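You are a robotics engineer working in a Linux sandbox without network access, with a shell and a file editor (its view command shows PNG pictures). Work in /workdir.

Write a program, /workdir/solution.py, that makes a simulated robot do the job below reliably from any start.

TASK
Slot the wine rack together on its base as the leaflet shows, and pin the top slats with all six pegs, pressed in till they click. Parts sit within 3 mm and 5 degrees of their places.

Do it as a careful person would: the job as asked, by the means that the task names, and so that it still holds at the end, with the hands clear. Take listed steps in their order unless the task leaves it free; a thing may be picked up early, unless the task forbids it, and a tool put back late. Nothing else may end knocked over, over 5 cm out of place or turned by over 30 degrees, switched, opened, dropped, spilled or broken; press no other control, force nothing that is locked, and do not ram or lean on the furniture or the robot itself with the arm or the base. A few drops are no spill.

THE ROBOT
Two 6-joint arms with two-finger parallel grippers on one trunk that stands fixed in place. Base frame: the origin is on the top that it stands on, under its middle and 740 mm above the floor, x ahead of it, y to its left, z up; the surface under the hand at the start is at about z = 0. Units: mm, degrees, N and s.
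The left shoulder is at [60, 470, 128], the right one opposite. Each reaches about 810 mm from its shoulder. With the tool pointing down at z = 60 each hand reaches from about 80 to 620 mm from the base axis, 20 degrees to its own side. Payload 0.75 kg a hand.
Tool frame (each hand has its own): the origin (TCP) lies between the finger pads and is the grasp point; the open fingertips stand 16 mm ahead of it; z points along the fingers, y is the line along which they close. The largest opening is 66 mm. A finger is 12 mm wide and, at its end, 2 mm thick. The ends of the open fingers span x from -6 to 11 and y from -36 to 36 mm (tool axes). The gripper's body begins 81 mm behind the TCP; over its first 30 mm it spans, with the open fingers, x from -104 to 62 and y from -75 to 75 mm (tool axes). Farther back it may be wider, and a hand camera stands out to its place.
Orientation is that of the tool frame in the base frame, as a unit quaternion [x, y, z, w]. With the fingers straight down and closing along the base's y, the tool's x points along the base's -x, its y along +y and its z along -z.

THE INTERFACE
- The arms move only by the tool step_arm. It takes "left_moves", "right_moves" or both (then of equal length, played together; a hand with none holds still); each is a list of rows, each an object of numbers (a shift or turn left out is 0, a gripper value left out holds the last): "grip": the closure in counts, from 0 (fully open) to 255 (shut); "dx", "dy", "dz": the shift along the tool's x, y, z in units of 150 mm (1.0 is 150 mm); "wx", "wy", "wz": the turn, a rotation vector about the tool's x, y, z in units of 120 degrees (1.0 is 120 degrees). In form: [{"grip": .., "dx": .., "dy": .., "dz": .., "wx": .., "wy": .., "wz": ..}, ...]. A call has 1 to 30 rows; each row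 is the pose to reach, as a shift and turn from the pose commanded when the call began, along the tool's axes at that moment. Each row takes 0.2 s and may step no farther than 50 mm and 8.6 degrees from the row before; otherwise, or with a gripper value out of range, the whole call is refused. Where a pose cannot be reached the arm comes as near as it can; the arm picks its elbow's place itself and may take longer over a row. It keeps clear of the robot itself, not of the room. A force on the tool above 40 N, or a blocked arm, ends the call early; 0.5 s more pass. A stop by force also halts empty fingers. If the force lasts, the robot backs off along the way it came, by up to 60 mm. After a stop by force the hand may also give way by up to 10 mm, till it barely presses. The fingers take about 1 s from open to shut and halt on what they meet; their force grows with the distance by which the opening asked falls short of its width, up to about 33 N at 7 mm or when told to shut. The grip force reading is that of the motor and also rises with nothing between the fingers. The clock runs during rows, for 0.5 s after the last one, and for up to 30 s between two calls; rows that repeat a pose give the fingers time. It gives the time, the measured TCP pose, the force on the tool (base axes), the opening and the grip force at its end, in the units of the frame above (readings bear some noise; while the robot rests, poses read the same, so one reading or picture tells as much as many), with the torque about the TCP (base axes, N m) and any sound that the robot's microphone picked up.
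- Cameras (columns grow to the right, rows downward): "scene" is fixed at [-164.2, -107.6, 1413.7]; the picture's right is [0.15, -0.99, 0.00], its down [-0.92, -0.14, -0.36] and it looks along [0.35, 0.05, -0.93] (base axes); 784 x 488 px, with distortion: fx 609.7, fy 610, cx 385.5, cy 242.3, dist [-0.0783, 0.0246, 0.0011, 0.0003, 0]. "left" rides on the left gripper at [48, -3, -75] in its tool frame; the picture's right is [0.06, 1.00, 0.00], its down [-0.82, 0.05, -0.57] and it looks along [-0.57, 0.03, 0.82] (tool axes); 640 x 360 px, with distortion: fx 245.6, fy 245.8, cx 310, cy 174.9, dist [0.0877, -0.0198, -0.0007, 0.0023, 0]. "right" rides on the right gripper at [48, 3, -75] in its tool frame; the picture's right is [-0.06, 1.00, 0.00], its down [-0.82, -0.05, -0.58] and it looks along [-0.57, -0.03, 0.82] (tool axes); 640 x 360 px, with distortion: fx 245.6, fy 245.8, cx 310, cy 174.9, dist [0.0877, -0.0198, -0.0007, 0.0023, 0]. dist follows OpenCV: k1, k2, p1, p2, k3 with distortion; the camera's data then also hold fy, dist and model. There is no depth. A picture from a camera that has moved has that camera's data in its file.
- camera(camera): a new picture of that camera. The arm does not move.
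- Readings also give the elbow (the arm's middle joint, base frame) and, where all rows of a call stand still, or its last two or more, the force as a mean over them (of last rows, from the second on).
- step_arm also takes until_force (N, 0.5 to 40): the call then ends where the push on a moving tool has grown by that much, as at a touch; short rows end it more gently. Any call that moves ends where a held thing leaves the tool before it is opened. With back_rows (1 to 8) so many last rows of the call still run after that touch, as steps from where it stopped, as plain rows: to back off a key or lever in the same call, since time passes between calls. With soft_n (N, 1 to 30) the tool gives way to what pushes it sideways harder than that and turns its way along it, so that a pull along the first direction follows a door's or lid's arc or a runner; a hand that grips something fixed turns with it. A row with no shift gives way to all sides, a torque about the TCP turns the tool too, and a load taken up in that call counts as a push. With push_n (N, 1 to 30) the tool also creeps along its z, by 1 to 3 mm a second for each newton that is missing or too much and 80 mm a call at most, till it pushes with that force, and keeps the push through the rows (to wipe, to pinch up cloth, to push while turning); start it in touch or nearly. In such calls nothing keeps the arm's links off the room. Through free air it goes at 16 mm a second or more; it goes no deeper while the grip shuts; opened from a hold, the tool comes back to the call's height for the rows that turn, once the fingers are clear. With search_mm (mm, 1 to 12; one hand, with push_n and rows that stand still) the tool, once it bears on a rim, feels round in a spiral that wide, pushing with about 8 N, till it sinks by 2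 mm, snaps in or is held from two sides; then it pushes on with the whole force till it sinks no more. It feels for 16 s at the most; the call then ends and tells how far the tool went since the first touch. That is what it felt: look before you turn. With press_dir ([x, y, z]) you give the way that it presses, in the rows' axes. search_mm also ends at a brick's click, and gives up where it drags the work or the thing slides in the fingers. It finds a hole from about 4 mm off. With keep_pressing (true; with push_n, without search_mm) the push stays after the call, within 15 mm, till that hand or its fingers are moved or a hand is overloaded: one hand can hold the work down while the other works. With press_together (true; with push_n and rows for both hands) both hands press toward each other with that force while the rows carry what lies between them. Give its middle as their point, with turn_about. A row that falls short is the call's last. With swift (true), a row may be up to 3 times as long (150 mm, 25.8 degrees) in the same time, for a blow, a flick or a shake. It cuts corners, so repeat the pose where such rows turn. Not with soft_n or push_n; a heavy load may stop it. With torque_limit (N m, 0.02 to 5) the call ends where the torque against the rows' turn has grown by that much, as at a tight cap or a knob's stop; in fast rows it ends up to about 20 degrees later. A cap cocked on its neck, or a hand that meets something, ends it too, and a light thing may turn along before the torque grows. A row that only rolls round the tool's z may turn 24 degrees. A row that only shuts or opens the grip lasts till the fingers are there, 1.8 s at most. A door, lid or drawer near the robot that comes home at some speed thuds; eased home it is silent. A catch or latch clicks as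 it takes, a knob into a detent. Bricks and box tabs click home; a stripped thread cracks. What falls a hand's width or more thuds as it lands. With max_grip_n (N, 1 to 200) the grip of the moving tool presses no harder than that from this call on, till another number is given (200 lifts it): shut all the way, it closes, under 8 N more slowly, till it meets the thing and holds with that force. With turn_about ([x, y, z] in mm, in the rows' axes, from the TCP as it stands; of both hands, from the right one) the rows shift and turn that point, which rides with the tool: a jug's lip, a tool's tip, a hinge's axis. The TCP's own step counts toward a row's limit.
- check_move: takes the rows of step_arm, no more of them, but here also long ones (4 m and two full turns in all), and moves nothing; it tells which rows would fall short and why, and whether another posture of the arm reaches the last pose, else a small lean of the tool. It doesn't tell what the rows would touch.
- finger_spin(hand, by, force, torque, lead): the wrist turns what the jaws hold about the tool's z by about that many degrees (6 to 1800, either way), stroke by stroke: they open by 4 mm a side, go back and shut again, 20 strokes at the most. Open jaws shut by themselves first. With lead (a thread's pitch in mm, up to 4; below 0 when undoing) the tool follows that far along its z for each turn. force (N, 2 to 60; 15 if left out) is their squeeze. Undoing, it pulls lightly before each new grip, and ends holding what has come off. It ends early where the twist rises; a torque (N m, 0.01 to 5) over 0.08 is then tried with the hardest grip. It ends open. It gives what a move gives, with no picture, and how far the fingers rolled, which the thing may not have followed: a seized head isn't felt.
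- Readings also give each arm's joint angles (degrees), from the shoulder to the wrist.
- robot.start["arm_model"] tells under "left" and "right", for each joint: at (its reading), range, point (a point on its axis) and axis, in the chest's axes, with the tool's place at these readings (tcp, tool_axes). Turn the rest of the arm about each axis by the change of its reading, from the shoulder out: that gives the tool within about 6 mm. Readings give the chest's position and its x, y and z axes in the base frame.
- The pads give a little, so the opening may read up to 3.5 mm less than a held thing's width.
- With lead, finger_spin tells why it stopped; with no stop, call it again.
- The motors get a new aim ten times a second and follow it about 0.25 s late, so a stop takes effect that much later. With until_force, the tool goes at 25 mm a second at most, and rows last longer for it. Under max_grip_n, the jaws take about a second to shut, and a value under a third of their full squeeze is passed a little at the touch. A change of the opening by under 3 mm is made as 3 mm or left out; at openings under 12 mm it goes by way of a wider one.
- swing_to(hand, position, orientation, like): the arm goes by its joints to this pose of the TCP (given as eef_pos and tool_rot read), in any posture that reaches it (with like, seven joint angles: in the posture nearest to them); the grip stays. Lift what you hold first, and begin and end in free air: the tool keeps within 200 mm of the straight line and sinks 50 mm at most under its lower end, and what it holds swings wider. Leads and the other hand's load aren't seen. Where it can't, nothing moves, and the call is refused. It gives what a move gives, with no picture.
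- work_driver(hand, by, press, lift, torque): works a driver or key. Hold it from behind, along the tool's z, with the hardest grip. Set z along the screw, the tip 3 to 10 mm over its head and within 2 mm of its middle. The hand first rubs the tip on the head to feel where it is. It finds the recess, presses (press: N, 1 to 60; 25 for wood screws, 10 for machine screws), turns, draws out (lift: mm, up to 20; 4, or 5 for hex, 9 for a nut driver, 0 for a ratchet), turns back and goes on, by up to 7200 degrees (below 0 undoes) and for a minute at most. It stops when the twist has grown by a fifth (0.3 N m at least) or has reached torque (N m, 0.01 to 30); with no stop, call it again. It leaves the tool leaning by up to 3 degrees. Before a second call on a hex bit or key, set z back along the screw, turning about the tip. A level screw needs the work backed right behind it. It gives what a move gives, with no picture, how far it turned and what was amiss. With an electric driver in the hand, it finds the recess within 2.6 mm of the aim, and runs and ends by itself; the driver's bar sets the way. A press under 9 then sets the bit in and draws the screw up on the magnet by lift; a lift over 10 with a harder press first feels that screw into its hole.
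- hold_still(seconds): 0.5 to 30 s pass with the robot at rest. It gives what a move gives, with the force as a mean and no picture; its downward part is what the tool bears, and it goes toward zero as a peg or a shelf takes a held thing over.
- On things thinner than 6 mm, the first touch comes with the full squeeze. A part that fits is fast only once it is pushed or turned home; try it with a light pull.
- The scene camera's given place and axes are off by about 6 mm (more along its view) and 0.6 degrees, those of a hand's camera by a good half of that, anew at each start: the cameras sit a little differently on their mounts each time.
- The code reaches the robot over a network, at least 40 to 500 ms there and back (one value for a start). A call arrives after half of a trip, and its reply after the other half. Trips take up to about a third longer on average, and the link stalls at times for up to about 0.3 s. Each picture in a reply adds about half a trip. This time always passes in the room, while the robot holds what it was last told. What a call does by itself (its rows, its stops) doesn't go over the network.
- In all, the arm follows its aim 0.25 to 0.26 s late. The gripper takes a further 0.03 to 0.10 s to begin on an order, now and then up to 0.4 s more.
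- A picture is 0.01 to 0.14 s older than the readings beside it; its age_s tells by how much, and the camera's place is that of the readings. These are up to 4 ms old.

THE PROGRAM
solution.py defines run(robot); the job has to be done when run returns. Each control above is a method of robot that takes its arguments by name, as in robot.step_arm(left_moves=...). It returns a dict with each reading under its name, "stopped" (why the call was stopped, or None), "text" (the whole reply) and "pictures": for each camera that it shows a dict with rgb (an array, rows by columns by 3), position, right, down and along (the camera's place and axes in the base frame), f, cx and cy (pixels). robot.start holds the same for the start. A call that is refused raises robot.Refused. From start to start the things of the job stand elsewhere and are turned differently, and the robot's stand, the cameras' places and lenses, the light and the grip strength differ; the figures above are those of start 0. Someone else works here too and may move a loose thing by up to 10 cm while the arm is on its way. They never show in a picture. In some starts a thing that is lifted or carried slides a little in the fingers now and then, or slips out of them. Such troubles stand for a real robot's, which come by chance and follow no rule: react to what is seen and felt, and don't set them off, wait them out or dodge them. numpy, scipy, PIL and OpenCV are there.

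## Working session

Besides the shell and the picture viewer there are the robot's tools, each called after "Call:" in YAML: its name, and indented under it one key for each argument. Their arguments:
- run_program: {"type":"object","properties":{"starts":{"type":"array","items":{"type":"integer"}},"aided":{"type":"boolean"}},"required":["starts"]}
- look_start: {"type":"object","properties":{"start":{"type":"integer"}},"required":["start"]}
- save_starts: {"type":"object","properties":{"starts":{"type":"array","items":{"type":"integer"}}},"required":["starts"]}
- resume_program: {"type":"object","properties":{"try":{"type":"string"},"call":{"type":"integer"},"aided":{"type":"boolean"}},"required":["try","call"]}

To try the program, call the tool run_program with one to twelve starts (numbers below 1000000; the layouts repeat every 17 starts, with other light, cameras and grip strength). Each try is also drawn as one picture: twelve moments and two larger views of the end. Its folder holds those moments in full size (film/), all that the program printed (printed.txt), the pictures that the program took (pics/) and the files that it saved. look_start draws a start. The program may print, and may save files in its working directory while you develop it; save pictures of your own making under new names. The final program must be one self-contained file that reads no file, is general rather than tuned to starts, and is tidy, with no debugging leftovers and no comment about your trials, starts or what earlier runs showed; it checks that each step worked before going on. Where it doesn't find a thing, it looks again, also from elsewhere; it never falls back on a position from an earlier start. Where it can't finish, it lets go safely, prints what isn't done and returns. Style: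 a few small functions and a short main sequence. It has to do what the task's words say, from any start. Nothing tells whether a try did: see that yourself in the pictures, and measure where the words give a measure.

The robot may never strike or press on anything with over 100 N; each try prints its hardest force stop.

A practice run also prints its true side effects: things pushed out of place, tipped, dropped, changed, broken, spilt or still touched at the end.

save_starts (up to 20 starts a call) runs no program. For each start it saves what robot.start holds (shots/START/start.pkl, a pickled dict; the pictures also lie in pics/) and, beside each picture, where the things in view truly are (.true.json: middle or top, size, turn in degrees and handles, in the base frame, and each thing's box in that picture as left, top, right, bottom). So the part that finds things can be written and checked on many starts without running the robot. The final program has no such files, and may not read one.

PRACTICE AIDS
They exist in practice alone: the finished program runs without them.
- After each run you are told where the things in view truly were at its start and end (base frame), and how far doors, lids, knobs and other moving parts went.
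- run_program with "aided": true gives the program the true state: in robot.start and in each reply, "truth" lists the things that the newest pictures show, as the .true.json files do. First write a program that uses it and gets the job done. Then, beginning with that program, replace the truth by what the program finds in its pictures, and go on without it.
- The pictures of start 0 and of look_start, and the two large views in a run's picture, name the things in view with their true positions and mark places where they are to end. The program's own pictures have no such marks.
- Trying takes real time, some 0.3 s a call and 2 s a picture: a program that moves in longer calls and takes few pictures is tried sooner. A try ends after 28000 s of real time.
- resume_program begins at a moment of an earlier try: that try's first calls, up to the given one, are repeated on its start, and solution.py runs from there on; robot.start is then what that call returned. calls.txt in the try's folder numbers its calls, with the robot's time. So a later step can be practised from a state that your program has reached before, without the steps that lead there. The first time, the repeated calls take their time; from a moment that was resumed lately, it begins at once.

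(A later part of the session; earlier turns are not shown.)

View /workdir/v/a.png

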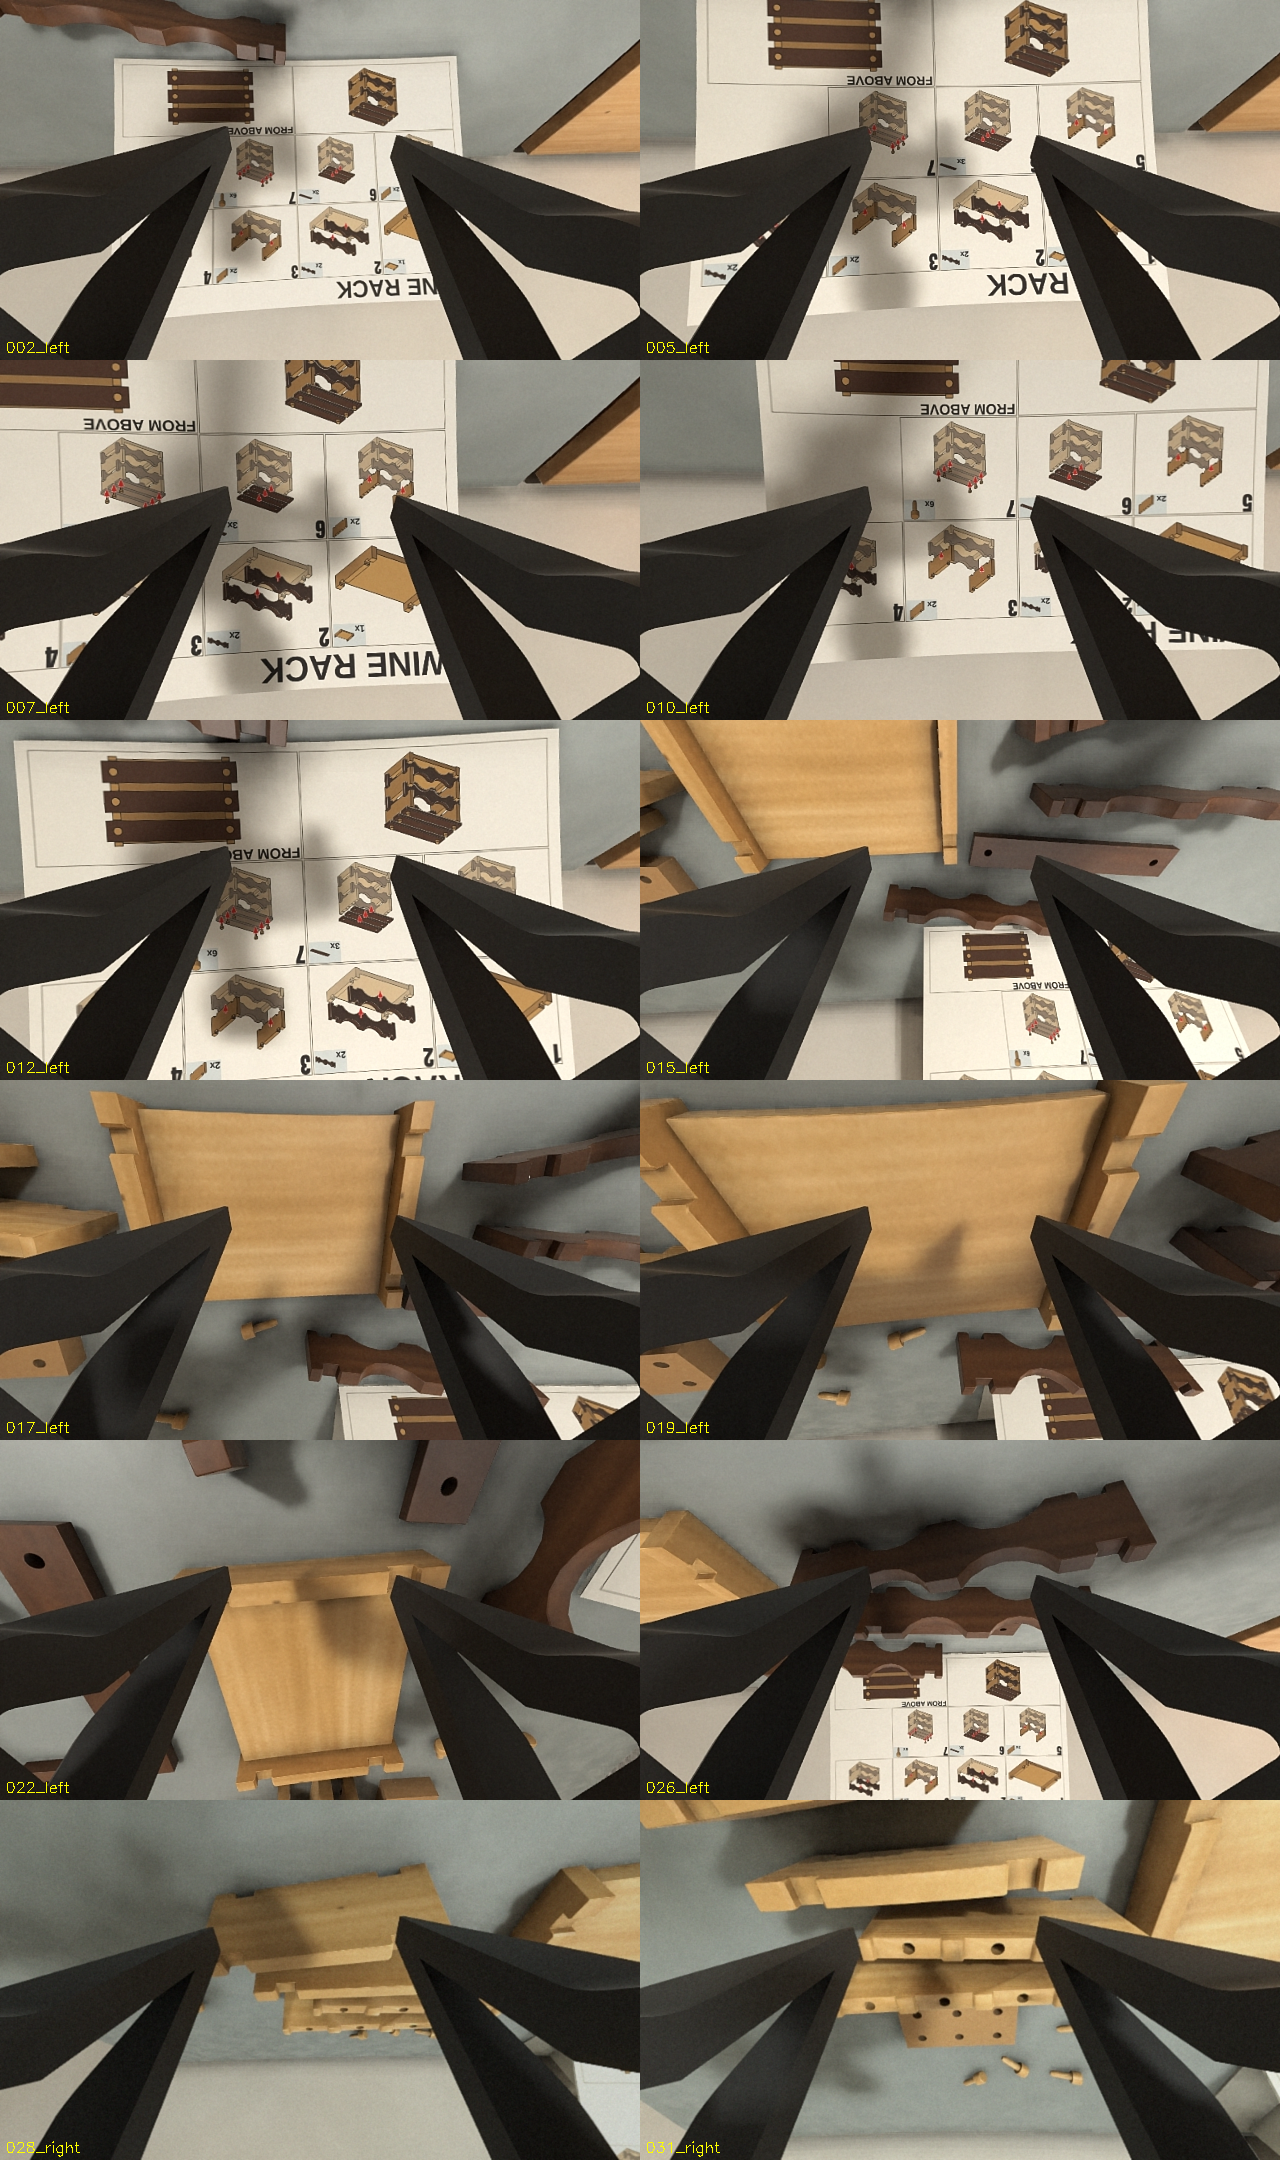

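View /workdir/runs/003_start0/film.png

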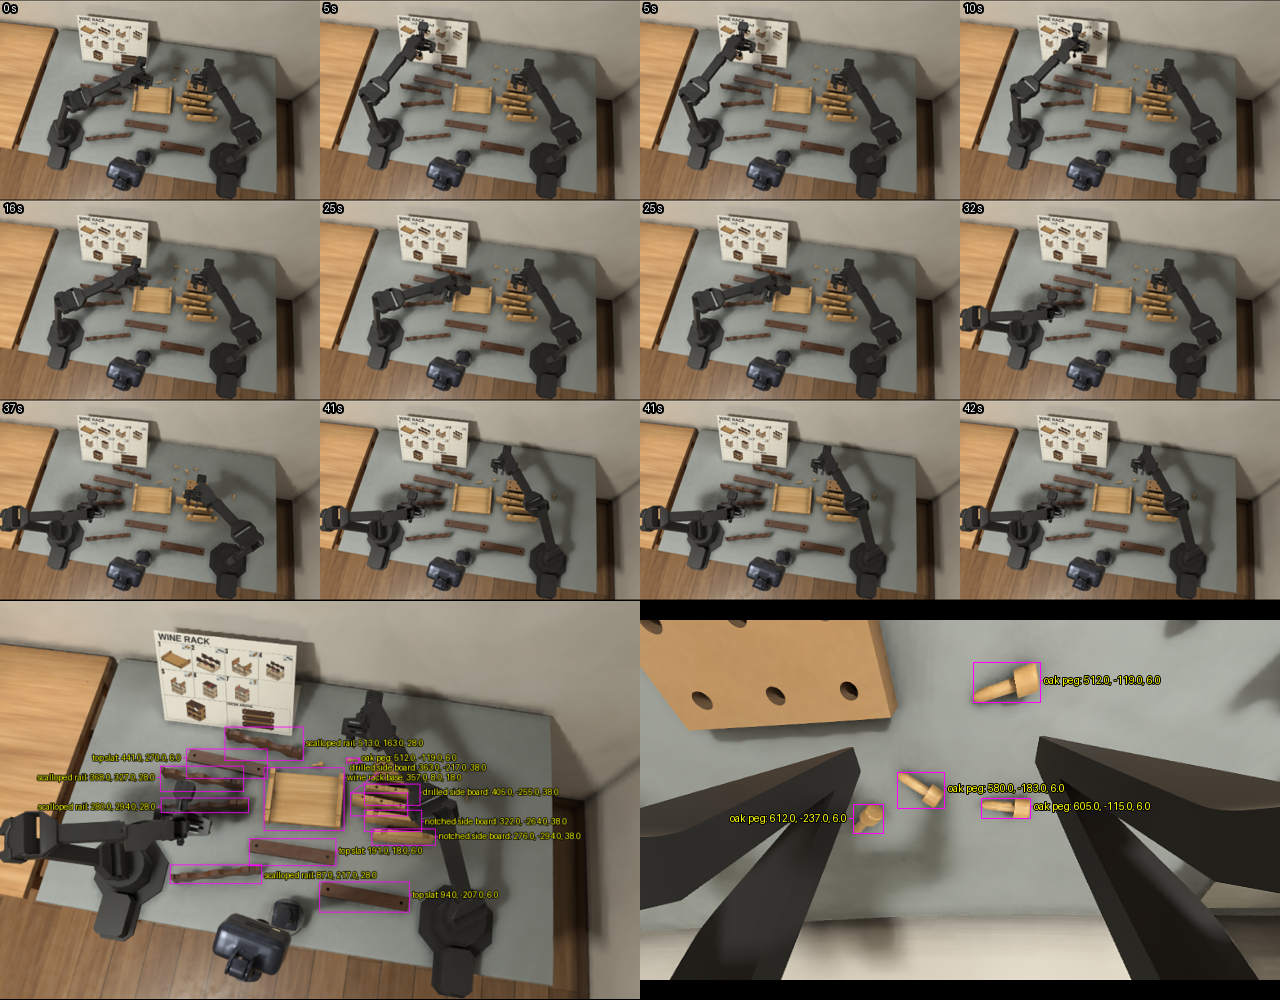

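```bash
cd /workdir; cat > dev/crop.py <<'E'
import cv2,sys,numpy as np
def crop(f,x0,y0,x1,y1,s,flip=True,gamma=1):
    im=cv2.imread(f)[y0:y1,x0:x1]
    im=(255*(im/255.)**gamma).astype(np.uint8)
    im=cv2.resize(im,None,fx=s,fy=s,interpolation=cv2.INTER_CUBIC)
    return im[::-1,::-1] if flip else im
def stack(ims,out,W=1400):
    rows=[];cur=[];w=0
    for im in ims:
        if w+im.shape[1]>W and cur: rows.append(cur);cur=[];w=0
        cur.append(im);w+=im.shape[1]
    rows.append(cur)
    W=max(sum(i.shape[1] for i in r) for r in rows)
    R=[]
    for r in rows:
        h=max(i.shape[0] for i in r); o=np.zeros((h,W,3),np.uint8);x=0
        for i in r: o[:i.shape[0],x:x+i.shape[1]]=i;x+=i.shape[1]
        R.append(o)
    cv2.imwrite(out,np.vstack(R))
E
python3 -c "
import sys; sys.path.insert(0,'dev')
from crop import *
d='runs/003_start0/pics/'
stack([crop(d+'012_left.png',90,25,250,135,4),crop(d+'012_left.png',370,25,480,135,4),crop(d+'007_left.png',200,175,430,290,4),crop(d+'026_left.png',150,30,530,200,3,gamma=.6),crop(d+'031_right.png',100,20,460,290,3)],'v/a.png')
import pickle
L=pickle.load(open('runs/003_start0/log.pkl','rb'))
print(L[0]['text'][:1500]); print(L[0]['taken']); print([ (t['name']) for t in L[-2]['truth']]); print({k:v for k,v in L[0]['pictures']['left'].items() if k!='rgb'})
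"
```

```text
taken

['wine rack base', 'scalloped rail', 'scalloped rail', 'notched side board', 'notched side board', 'scalloped rail', 'scalloped rail', 'drilled side board', 'drilled side board', 'top slat', 'top slat', 'top slat', 'oak peg', 'oak peg', 'oak peg', 'oak peg']
{'position': array([383.6, 296.9, 308.2]), 'right': array([-0.0527,  0.9982, -0.0263]), 'down': array([0.588 , 0.0524, 0.8071]), 'along': array([ 0.8071,  0.0271, -0.5898]), 'f': 245.6, 'cx': 310.0, 'cy': 174.9, 'fy': 245.8, 'dist': array([ 0.0877, -0.0198, -0.0007,  0.0023,  0.    ]), 'model': 'radial', 'age_s': 0.125}
```

View /workdir/v/a.png

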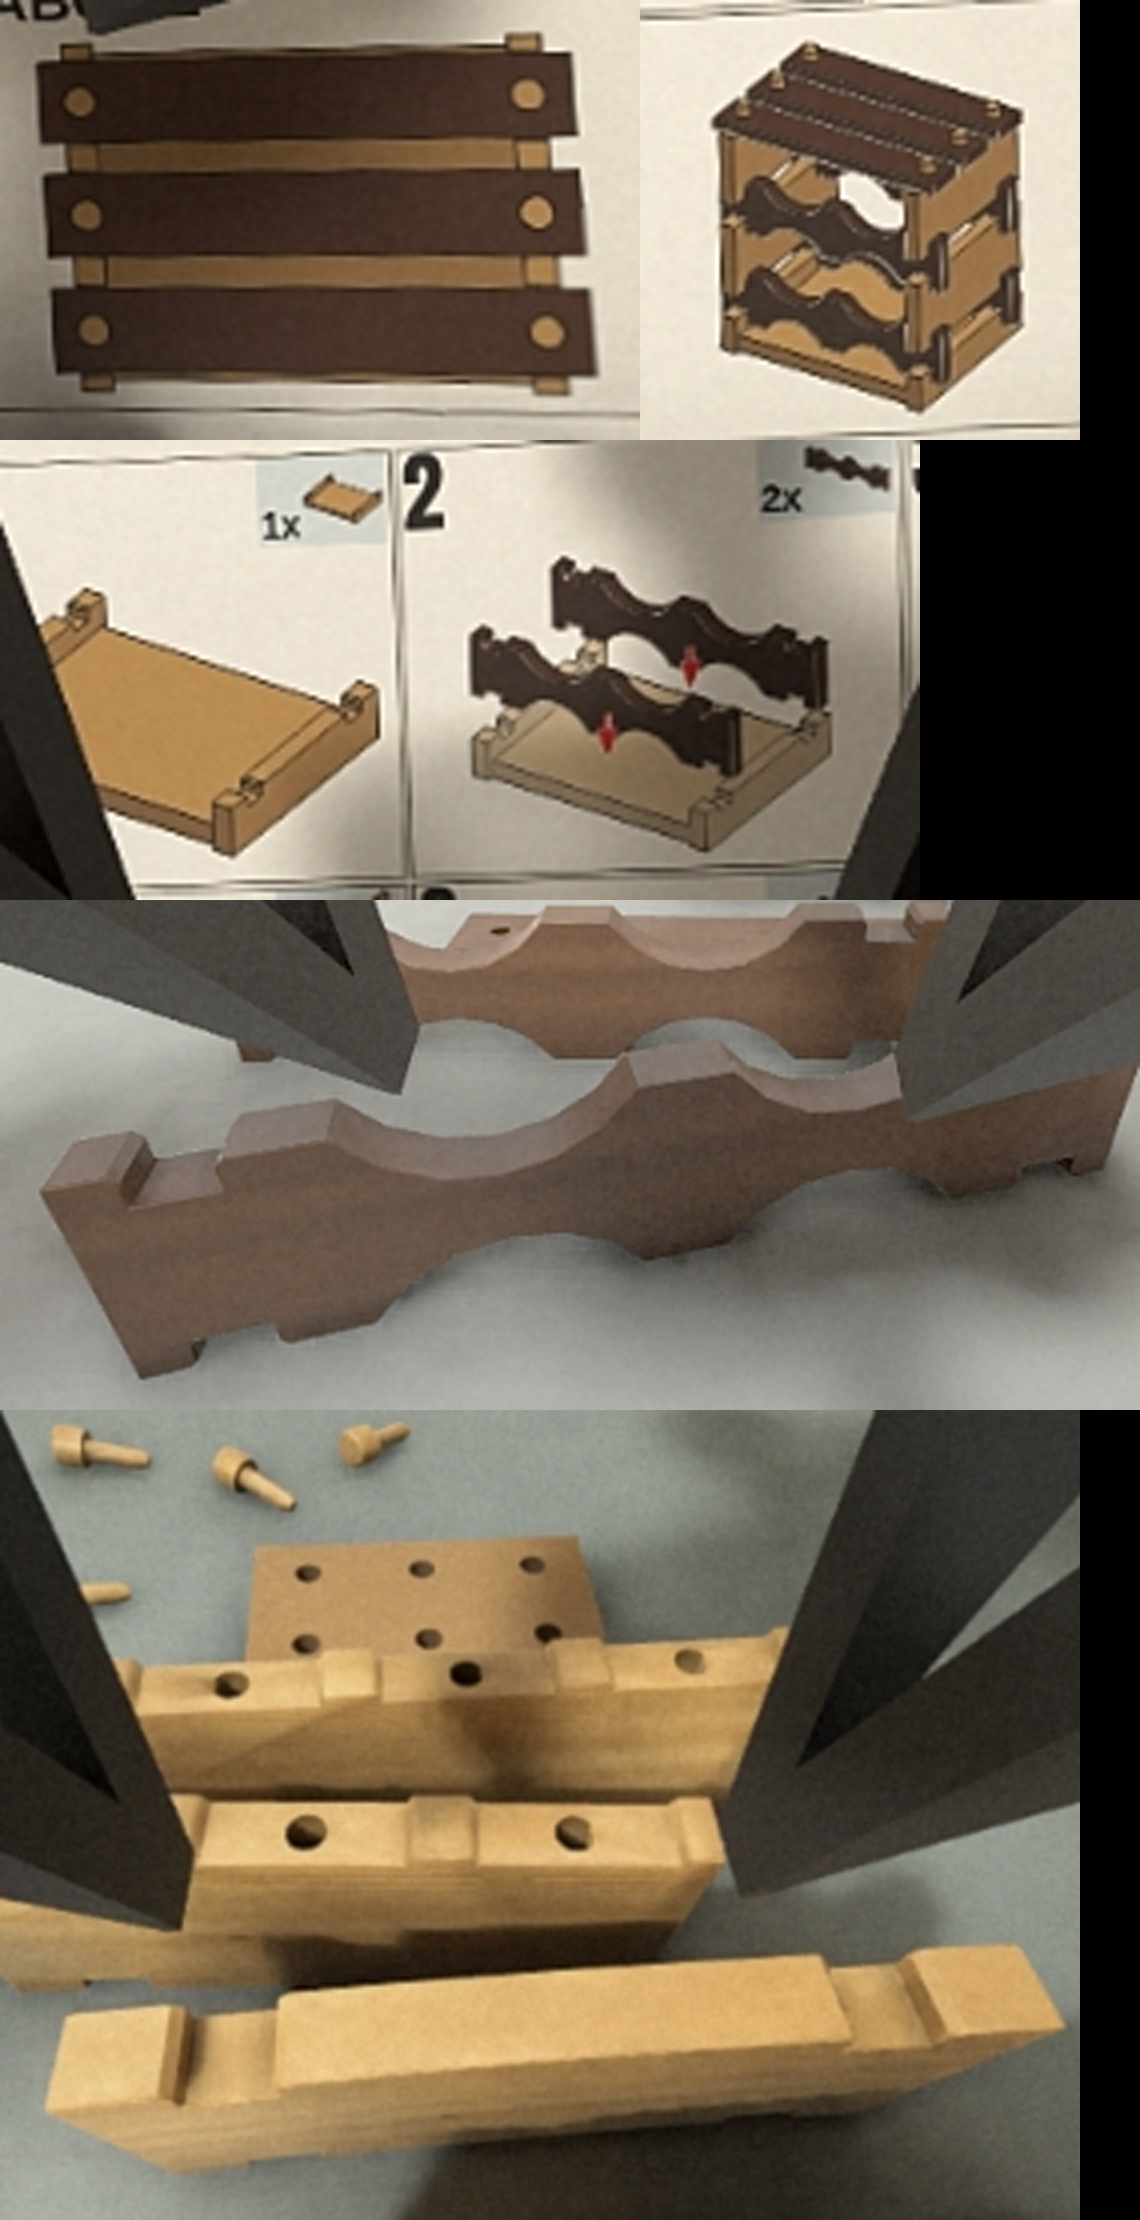

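```bash
cd /workdir; cat > dev/kin.py <<'E'
import numpy as np
from scipy.spatial.transform import Rotation as Rot
SIDE={'left':1,'right':-1}
def rot(ax,deg):
    c,s=np.cos(np.radians(deg)),np.sin(np.radians(deg))
    i,j={'x':(1,2),'y':(2,0),'z':(0,1)}[ax]
    T=np.eye(4);T[i,i]=T[j,j]=c;T[j,i]=s;T[i,j]=-s
    return T
def shift(x=0,y=0,z=0):
    T=np.eye(4);T[:3,3]=x,y,z;return T
def inv(T):
    o=np.eye(4);o[:3,:3]=T[:3,:3].T;o[:3,3]=-T[:3,:3].T@T[:3,3];return o
def qread(o,h):
    q=np.array(o[h+'_joint angles'])[[0,1,3,4,5,6]]
    return q*([-1,1,1,-1,1,-1] if h=='left' else 1)
def frames(h,q,L=(60,300,300,200)):
    F=[shift(60,470*SIDE[h],128)@rot('z',q[0])]
    F.append(F[-1]@rot('y',q[1]))
    F.append(F[-1]@shift(L[0],0,L[1])@rot('y',q[2]))
    F.append(F[-1]@shift(0,0,L[2])@rot('z',q[3]))
    F.append(F[-1]@rot('y',q[4]))
    F.append(F[-1]@rot('z',q[5])@shift(0,0,L[3]))
    return F
def fk(h,q): return frames(h,q)[-1]
def tread(o,h):
    T=np.eye(4);T[:3,:3]=Rot.from_quat(o[h+'_tool_rot']).as_matrix();T[:3,3]=o[h+'_eef_pos'];return T
def camT(p):
    T=np.eye(4);T[:3,:3]=Rot.from_matrix(np.array([p['right'],p['down'],p['along']]).T).as_matrix();T[:3,3]=p['position'];return T
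def vec(T): return np.r_[T[:3,3],Rot.from_matrix(T[:3,:3]).as_rotvec(degrees=True)]
E
python3 - <<'E'
import sys; sys.path.insert(0,'dev')
from kin import *
import pickle
np.set_printoptions(precision=2,suppress=True,linewidth=150)
for s in range(0,17,2):
    d=pickle.load(open(f'shots/{s}/start.pkl','rb'))
    for h in SIDE:
        print(s,h,vec(inv(fk(h,qread(d,h)))@tread(d,h)),vec(inv(tread(d,h))@camT(d['pictures'][h])),d['pictures'][h]['cx'],d['pictures'][h]['dist'][:2], np.linalg.norm(np.array(d['arm_model'][h]['point'][5])-d['arm_model'][h]['tcp']).round(1))
E
```

```text
0 left [ 0.3   0.09 -0.34  0.04 -0.07 -0.1 ] [ 47.1   -2.7  -74.46 -28.   -26.41  83.72] 310.0 [ 0.09 -0.02] 199.7
0 right [ 0.05 -0.31 -0.07  0.02 -0.05  0.1 ] [ 48.3    2.95 -74.94 -26.82 -28.5   90.26] 310.0 [ 0.09 -0.02] 199.7
2 left [ 0.15 -0.57  0.01  0.02  0.05 -0.01] [ 47.96  -2.21 -74.39 -28.08 -26.46  83.6 ] 310.0 [ 0.09 -0.02] 199.8
2 right [ 0.02 -0.45 -0.68  0.05 -0.18  0.09] [ 48.35   2.64 -75.23 -26.82 -28.4   90.2 ] 310.0 [ 0.09 -0.02] 199.7
4 left [ 0.04  0.23 -0.35 -0.06 -0.05  0.01] [ 47.59  -2.65 -74.57 -28.04 -26.33  83.6 ] 310.0 [ 0.09 -0.02] 199.7
4 right [-0.01 -0.11  0.02 -0.03 -0.12  0.16] [ 48.2    2.75 -75.33 -26.79 -28.38  90.2 ] 310.0 [ 0.09 -0.02] 199.7
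6 left [-0.12  0.27 -0.9   0.03 -0.13 -0.09] [ 47.69  -1.9  -74.34 -27.98 -26.42  83.63] 310.0 [ 0.09 -0.02] 199.8
6 right [ 0.2  -0.46 -0.55 -0.02 -0.08  0.1 ] [ 48.36   2.6  -75.43 -26.86 -28.54  90.19] 310.0 [ 0.09 -0.02] 199.7
8 left [ 0.23  0.21 -0.49  0.05 -0.16 -0.  ] [ 47.35  -3.45 -74.76 -28.03 -26.36  83.62] 310.0 [ 0.09 -0.02] 199.7
8 right [ 0.48 -0.36 -0.44 -0.01 -0.14 -0.02] [ 47.7    3.25 -75.31 -26.86 -28.56  90.22] 310.0 [ 0.09 -0.02] 199.8
10 left [ 0.05  0.3  -0.9   0.02 -0.02 -0.09] [ 47.54  -2.9  -74.46 -28.04 -26.49  83.73] 310.0 [ 0.09 -0.02] 199.8
10 right [ 0.43 -0.28 -0.32  0.06 -0.08  0.01] [ 48.2    2.74 -75.23 -26.86 -28.41  90.32] 310.0 [ 0.09 -0.02] 199.7
12 left [ 0.29  0.46 -0.67  0.01 -0.06 -0.1 ] [ 48.7   -2.1  -74.33 -28.07 -26.32  83.73] 310.0 [ 0.09 -0.02] 199.7
12 right [-0.05 -0.67 -0.52 -0.03 -0.05  0.12] [ 48.1    2.6  -75.34 -26.82 -28.49  90.23] 310.0 [ 0.09 -0.02] 199.7
14 left [ 0.18  0.52  0.07 -0.03 -0.1   0.01] [ 48.54  -3.25 -74.75 -27.96 -26.38  83.57] 310.0 [ 0.09 -0.02] 199.8
14 right [ 0.4   0.16 -0.17  0.01 -0.14  0.01] [ 47.41   2.55 -75.43 -26.79 -28.44  90.2 ] 310.0 [ 0.09 -0.02] 199.8
16 left [ 0.19  0.04 -0.3  -0.04 -0.03 -0.02] [ 48.59  -3.65 -74.37 -28.19 -26.43  83.61] 310.0 [ 0.09 -0.02] 199.7
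16 right [ 0.4  -0.36 -0.46  0.1  -0.02  0.09] [ 47.7    2.89 -75.45 -27.08 -28.45  90.27] 310.0 [ 0.09 -0.02] 199.8
```

```bash
cd /workdir; cat >> dev/kin.py <<'E'
LO=np.array([-175,-104,2,-175,-105,-175.]);HI=np.array([175,70,178,175,126,175.])
def ik(h,T):
    w=T[:3,3]-199.7*T[:3,2]-[60,470*SIDE[h],128]
    r=np.hypot(w[0],w[1]);d=np.hypot(r,w[2]);a=np.hypot(60,300)
    c=(d*d-a*a-300**2)/(2*a*300)
    if abs(c)>1: return []
    e=np.arccos(c); off=np.arctan2(60,300)
    q1=np.arctan2(r,w[2])-np.arctan2(300*np.sin(e),a+300*np.cos(e))-off
    q=np.degrees([np.arctan2(w[1],w[0]),q1,e+off])
    M=(rot('z',q[0])@rot('y',q[1]+q[2]))[:3,:3].T@T[:3,:3]
    b=np.degrees([np.arctan2(M[1,2],M[0,2]),np.arccos(np.clip(M[2,2],-1,1)),np.arctan2(M[2,1],-M[2,0])])
    out=[np.r_[q,b],np.r_[q,(b[0]+360)%360-180,-b[1],(b[2]+360)%360-180]]
    return [o for o in out if np.all(o>LO) and np.all(o<HI)]
def down(p,yaw=0,pitch=0,spin=0):
    return shift(*p)@rot('z',yaw)@rot('y',180-pitch)@rot('z',spin)
E
sed -i 's/L=(60,300,300,200)/L=(60,300,300,199.7)/' dev/kin.py
cat > solution.py <<'E'
import sys; sys.path.insert(0,'/workdir/dev')
from kin import *
import pickle,time
np.set_printoptions(precision=1,suppress=True,linewidth=150)
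STD=('clock','left_','right_','chest','left joints','right joints')
class Arm:
    def __init__(s,robot,h):
        s.robot,s.h=robot,h
        s.T=tread(robot.start,h); s.q=qread(robot.start,h); s.grip=0
    def rows(s,T,n=None):
        sol=ik(s.h,T)
        q=min(sol,key=lambda q:np.abs(q-s.q).max())
        for m in range(1,28):
            Ts=[s.T]+[fk(s.h,s.q+(q-s.q)*i/m) for i in range(1,m+1)]
            st=np.array([vec(inv(a)@b) for a,b in zip(Ts,Ts[1:])])
            if np.linalg.norm(st[:,:3],axis=1).max()<40 and np.linalg.norm(st[:,3:],axis=1).max()<7.5: break
        rows=[]
        for A in Ts[1:]+[Ts[-1]]*2:
            v=vec(inv(s.T)@A)
            rows.append(dict(zip(['dx','dy','dz','wx','wy','wz'],map(float,[*(v[:3]/150),*(v[3:]/120)])),grip=s.grip))
        s.T,s.q=T,q
        return rows
def run(robot):
    A={h:Arm(robot,h) for h in SIDE}
    log=[]
    def go(**tg):
        rows={h:A[h].rows(T) for h,T in tg.items()}
        n=max(map(len,rows.values()))
        t=time.time()
        o=robot.step_arm(**{h+'_moves':r+[r[-1]]*(n-len(r)) for h,r in rows.items()})
        for h in tg: print(h,'dq',qread(o,h)-A[h].q,'dp',tread(o,h)[:3,3]-A[h].T[:3,3],'q',A[h].q,o['stopped'],[l for l in o['text'].split('\n') if not l.startswith(STD)])
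        for h in tg:
            c=robot.camera(camera=h)
            log.append(dict(h=h,cmd=A[h].q,read=o,pic=c['pictures'][h],truth=c.get('truth'),grip=A[h].grip))
    def both(p,yaw,pitch,spin=0):
        go(left=down(p,-yaw,pitch,-spin),right=down([p[0],-p[1],p[2]],yaw,pitch,spin))
    both([330,-300*-1,320],0,0)
    log.append(dict(h='scene',pic=robot.camera(camera='scene')['pictures']['scene']))
    both([230,300,320],0,-10)
    both([150,250,300],0,-15)
    both([200,200,260],60,0)
    both([300,200,220],90,0)
    both([400,250,280],45,10)
    both([450,300,280],0,10)
    both([420,200,200],0,-10)
    A['left'].grip=A['right'].grip=100
    both([350,300,170],0,0)
    A['left'].grip=A['right'].grip=200
    both([250,220,160],90,15)
    A['left'].grip=A['right'].grip=255
    both([250,220,200],90,25,90)
    A['left'].grip=A['right'].grip=0
    both([330,220,200],60,30,170)
    both([330,260,160],60,30,90)
    both([300,300,160],30,20,0)
    both([250,350,200],0,0,0)
    both([200,500,250],0,0,0)
    log.append(dict(h='scene',pic=robot.camera(camera='scene')['pictures']['scene']))
    pickle.dump(log,open('log.pkl','wb'))
E
python3 - <<'E'
import sys; sys.path.insert(0,'/workdir/dev')
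from kin import *
np.set_printoptions(precision=1,suppress=True,linewidth=150)
import re
for m in re.findall(r'both\((\[.*)\)',open('/workdir/solution.py').read()):
    a=eval(m); p=a[0]
    print(a, ik('left',down(p,-a[1],a[2],-(a[3] if len(a)>3 else 0))))
E
```

```text
([330, 300, 320], 0, 0) [array([-32.2,  -5.3,  78.3,   0. , 106.9, -32.2])]
([230, 300, 320], 0, -10) [array([-39.7, -15.4,  89.3,  -7. , 113.7, -42.1])]
([150, 250, 300], 0, -15) [array([-57.2, -17.3,  95.7, -13.3, 109.4, -60.8])]
([200, 200, 260], 60, 0) [array([-62.6, -10.3,  95.4,   0. ,  94.9,  -2.6])]
([300, 200, 220], 90, 0) [array([-48.4,   0.3,  91.3,  -0. ,  88.5,  41.6])]
([400, 250, 280], 45, 10) [array([-31.8,   3. ,  77. ,  -2.3,  90.3,  13. ])]
([450, 300, 280], 0, 10) [array([-25.6,   7.7,  70.8,   4.3,  92.4, -25. ])]
([420, 200, 200], 0, -10) [array([-34.4,  24.5,  61.6,  -5.8, 102.1, -35.2]), array([ -34.4,   24.5,   61.6,  174.2, -102.1,  144.8])]
([350, 300, 170], 0, 0) [array([-30.4,  -3.3, 105.1,   0. ,  78.2, -30.4])]
([250, 220, 160], 90, 15) [array([-46.2, -14. , 119.6, -11.5,  63.9,  47.9]), array([ -46.2,  -14. ,  119.6,  168.5,  -63.9, -132.1])]
([250, 220, 200], 90, 25, 90) [array([-41.1, -19.5, 119.1, -20.6,  64.9, -34.8]), array([-41.1, -19.5, 119.1, 159.4, -64.9, 145.2])]
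([330, 220, 200], 60, 30, 170) [array([ -36.6,  -15. ,  116.6,  -14.7,   51.4, -140.2]), array([-36.6, -15. , 116.6, 165.3, -51.4,  39.8])]
([330, 260, 160], 60, 30, 90) [array([-29.3, -17.1, 126.4, -20.7,  46.2, -48.1]), array([-29.3, -17.1, 126.4, 159.3, -46.2, 131.9])]
([300, 300, 160], 30, 20, 0) [array([-36.9, -23.2, 128.6,   2.9,  54.8,  -8.2])]
([250, 350, 200], 0, 0, 0) [array([-32.3, -25.4, 120.2,   0. ,  85.2, -32.3])]
([200, 500, 250], 0, 0, 0) [array([ 12.1, -41. , 120.3,  -0. , 100.7,  12.1])]
```

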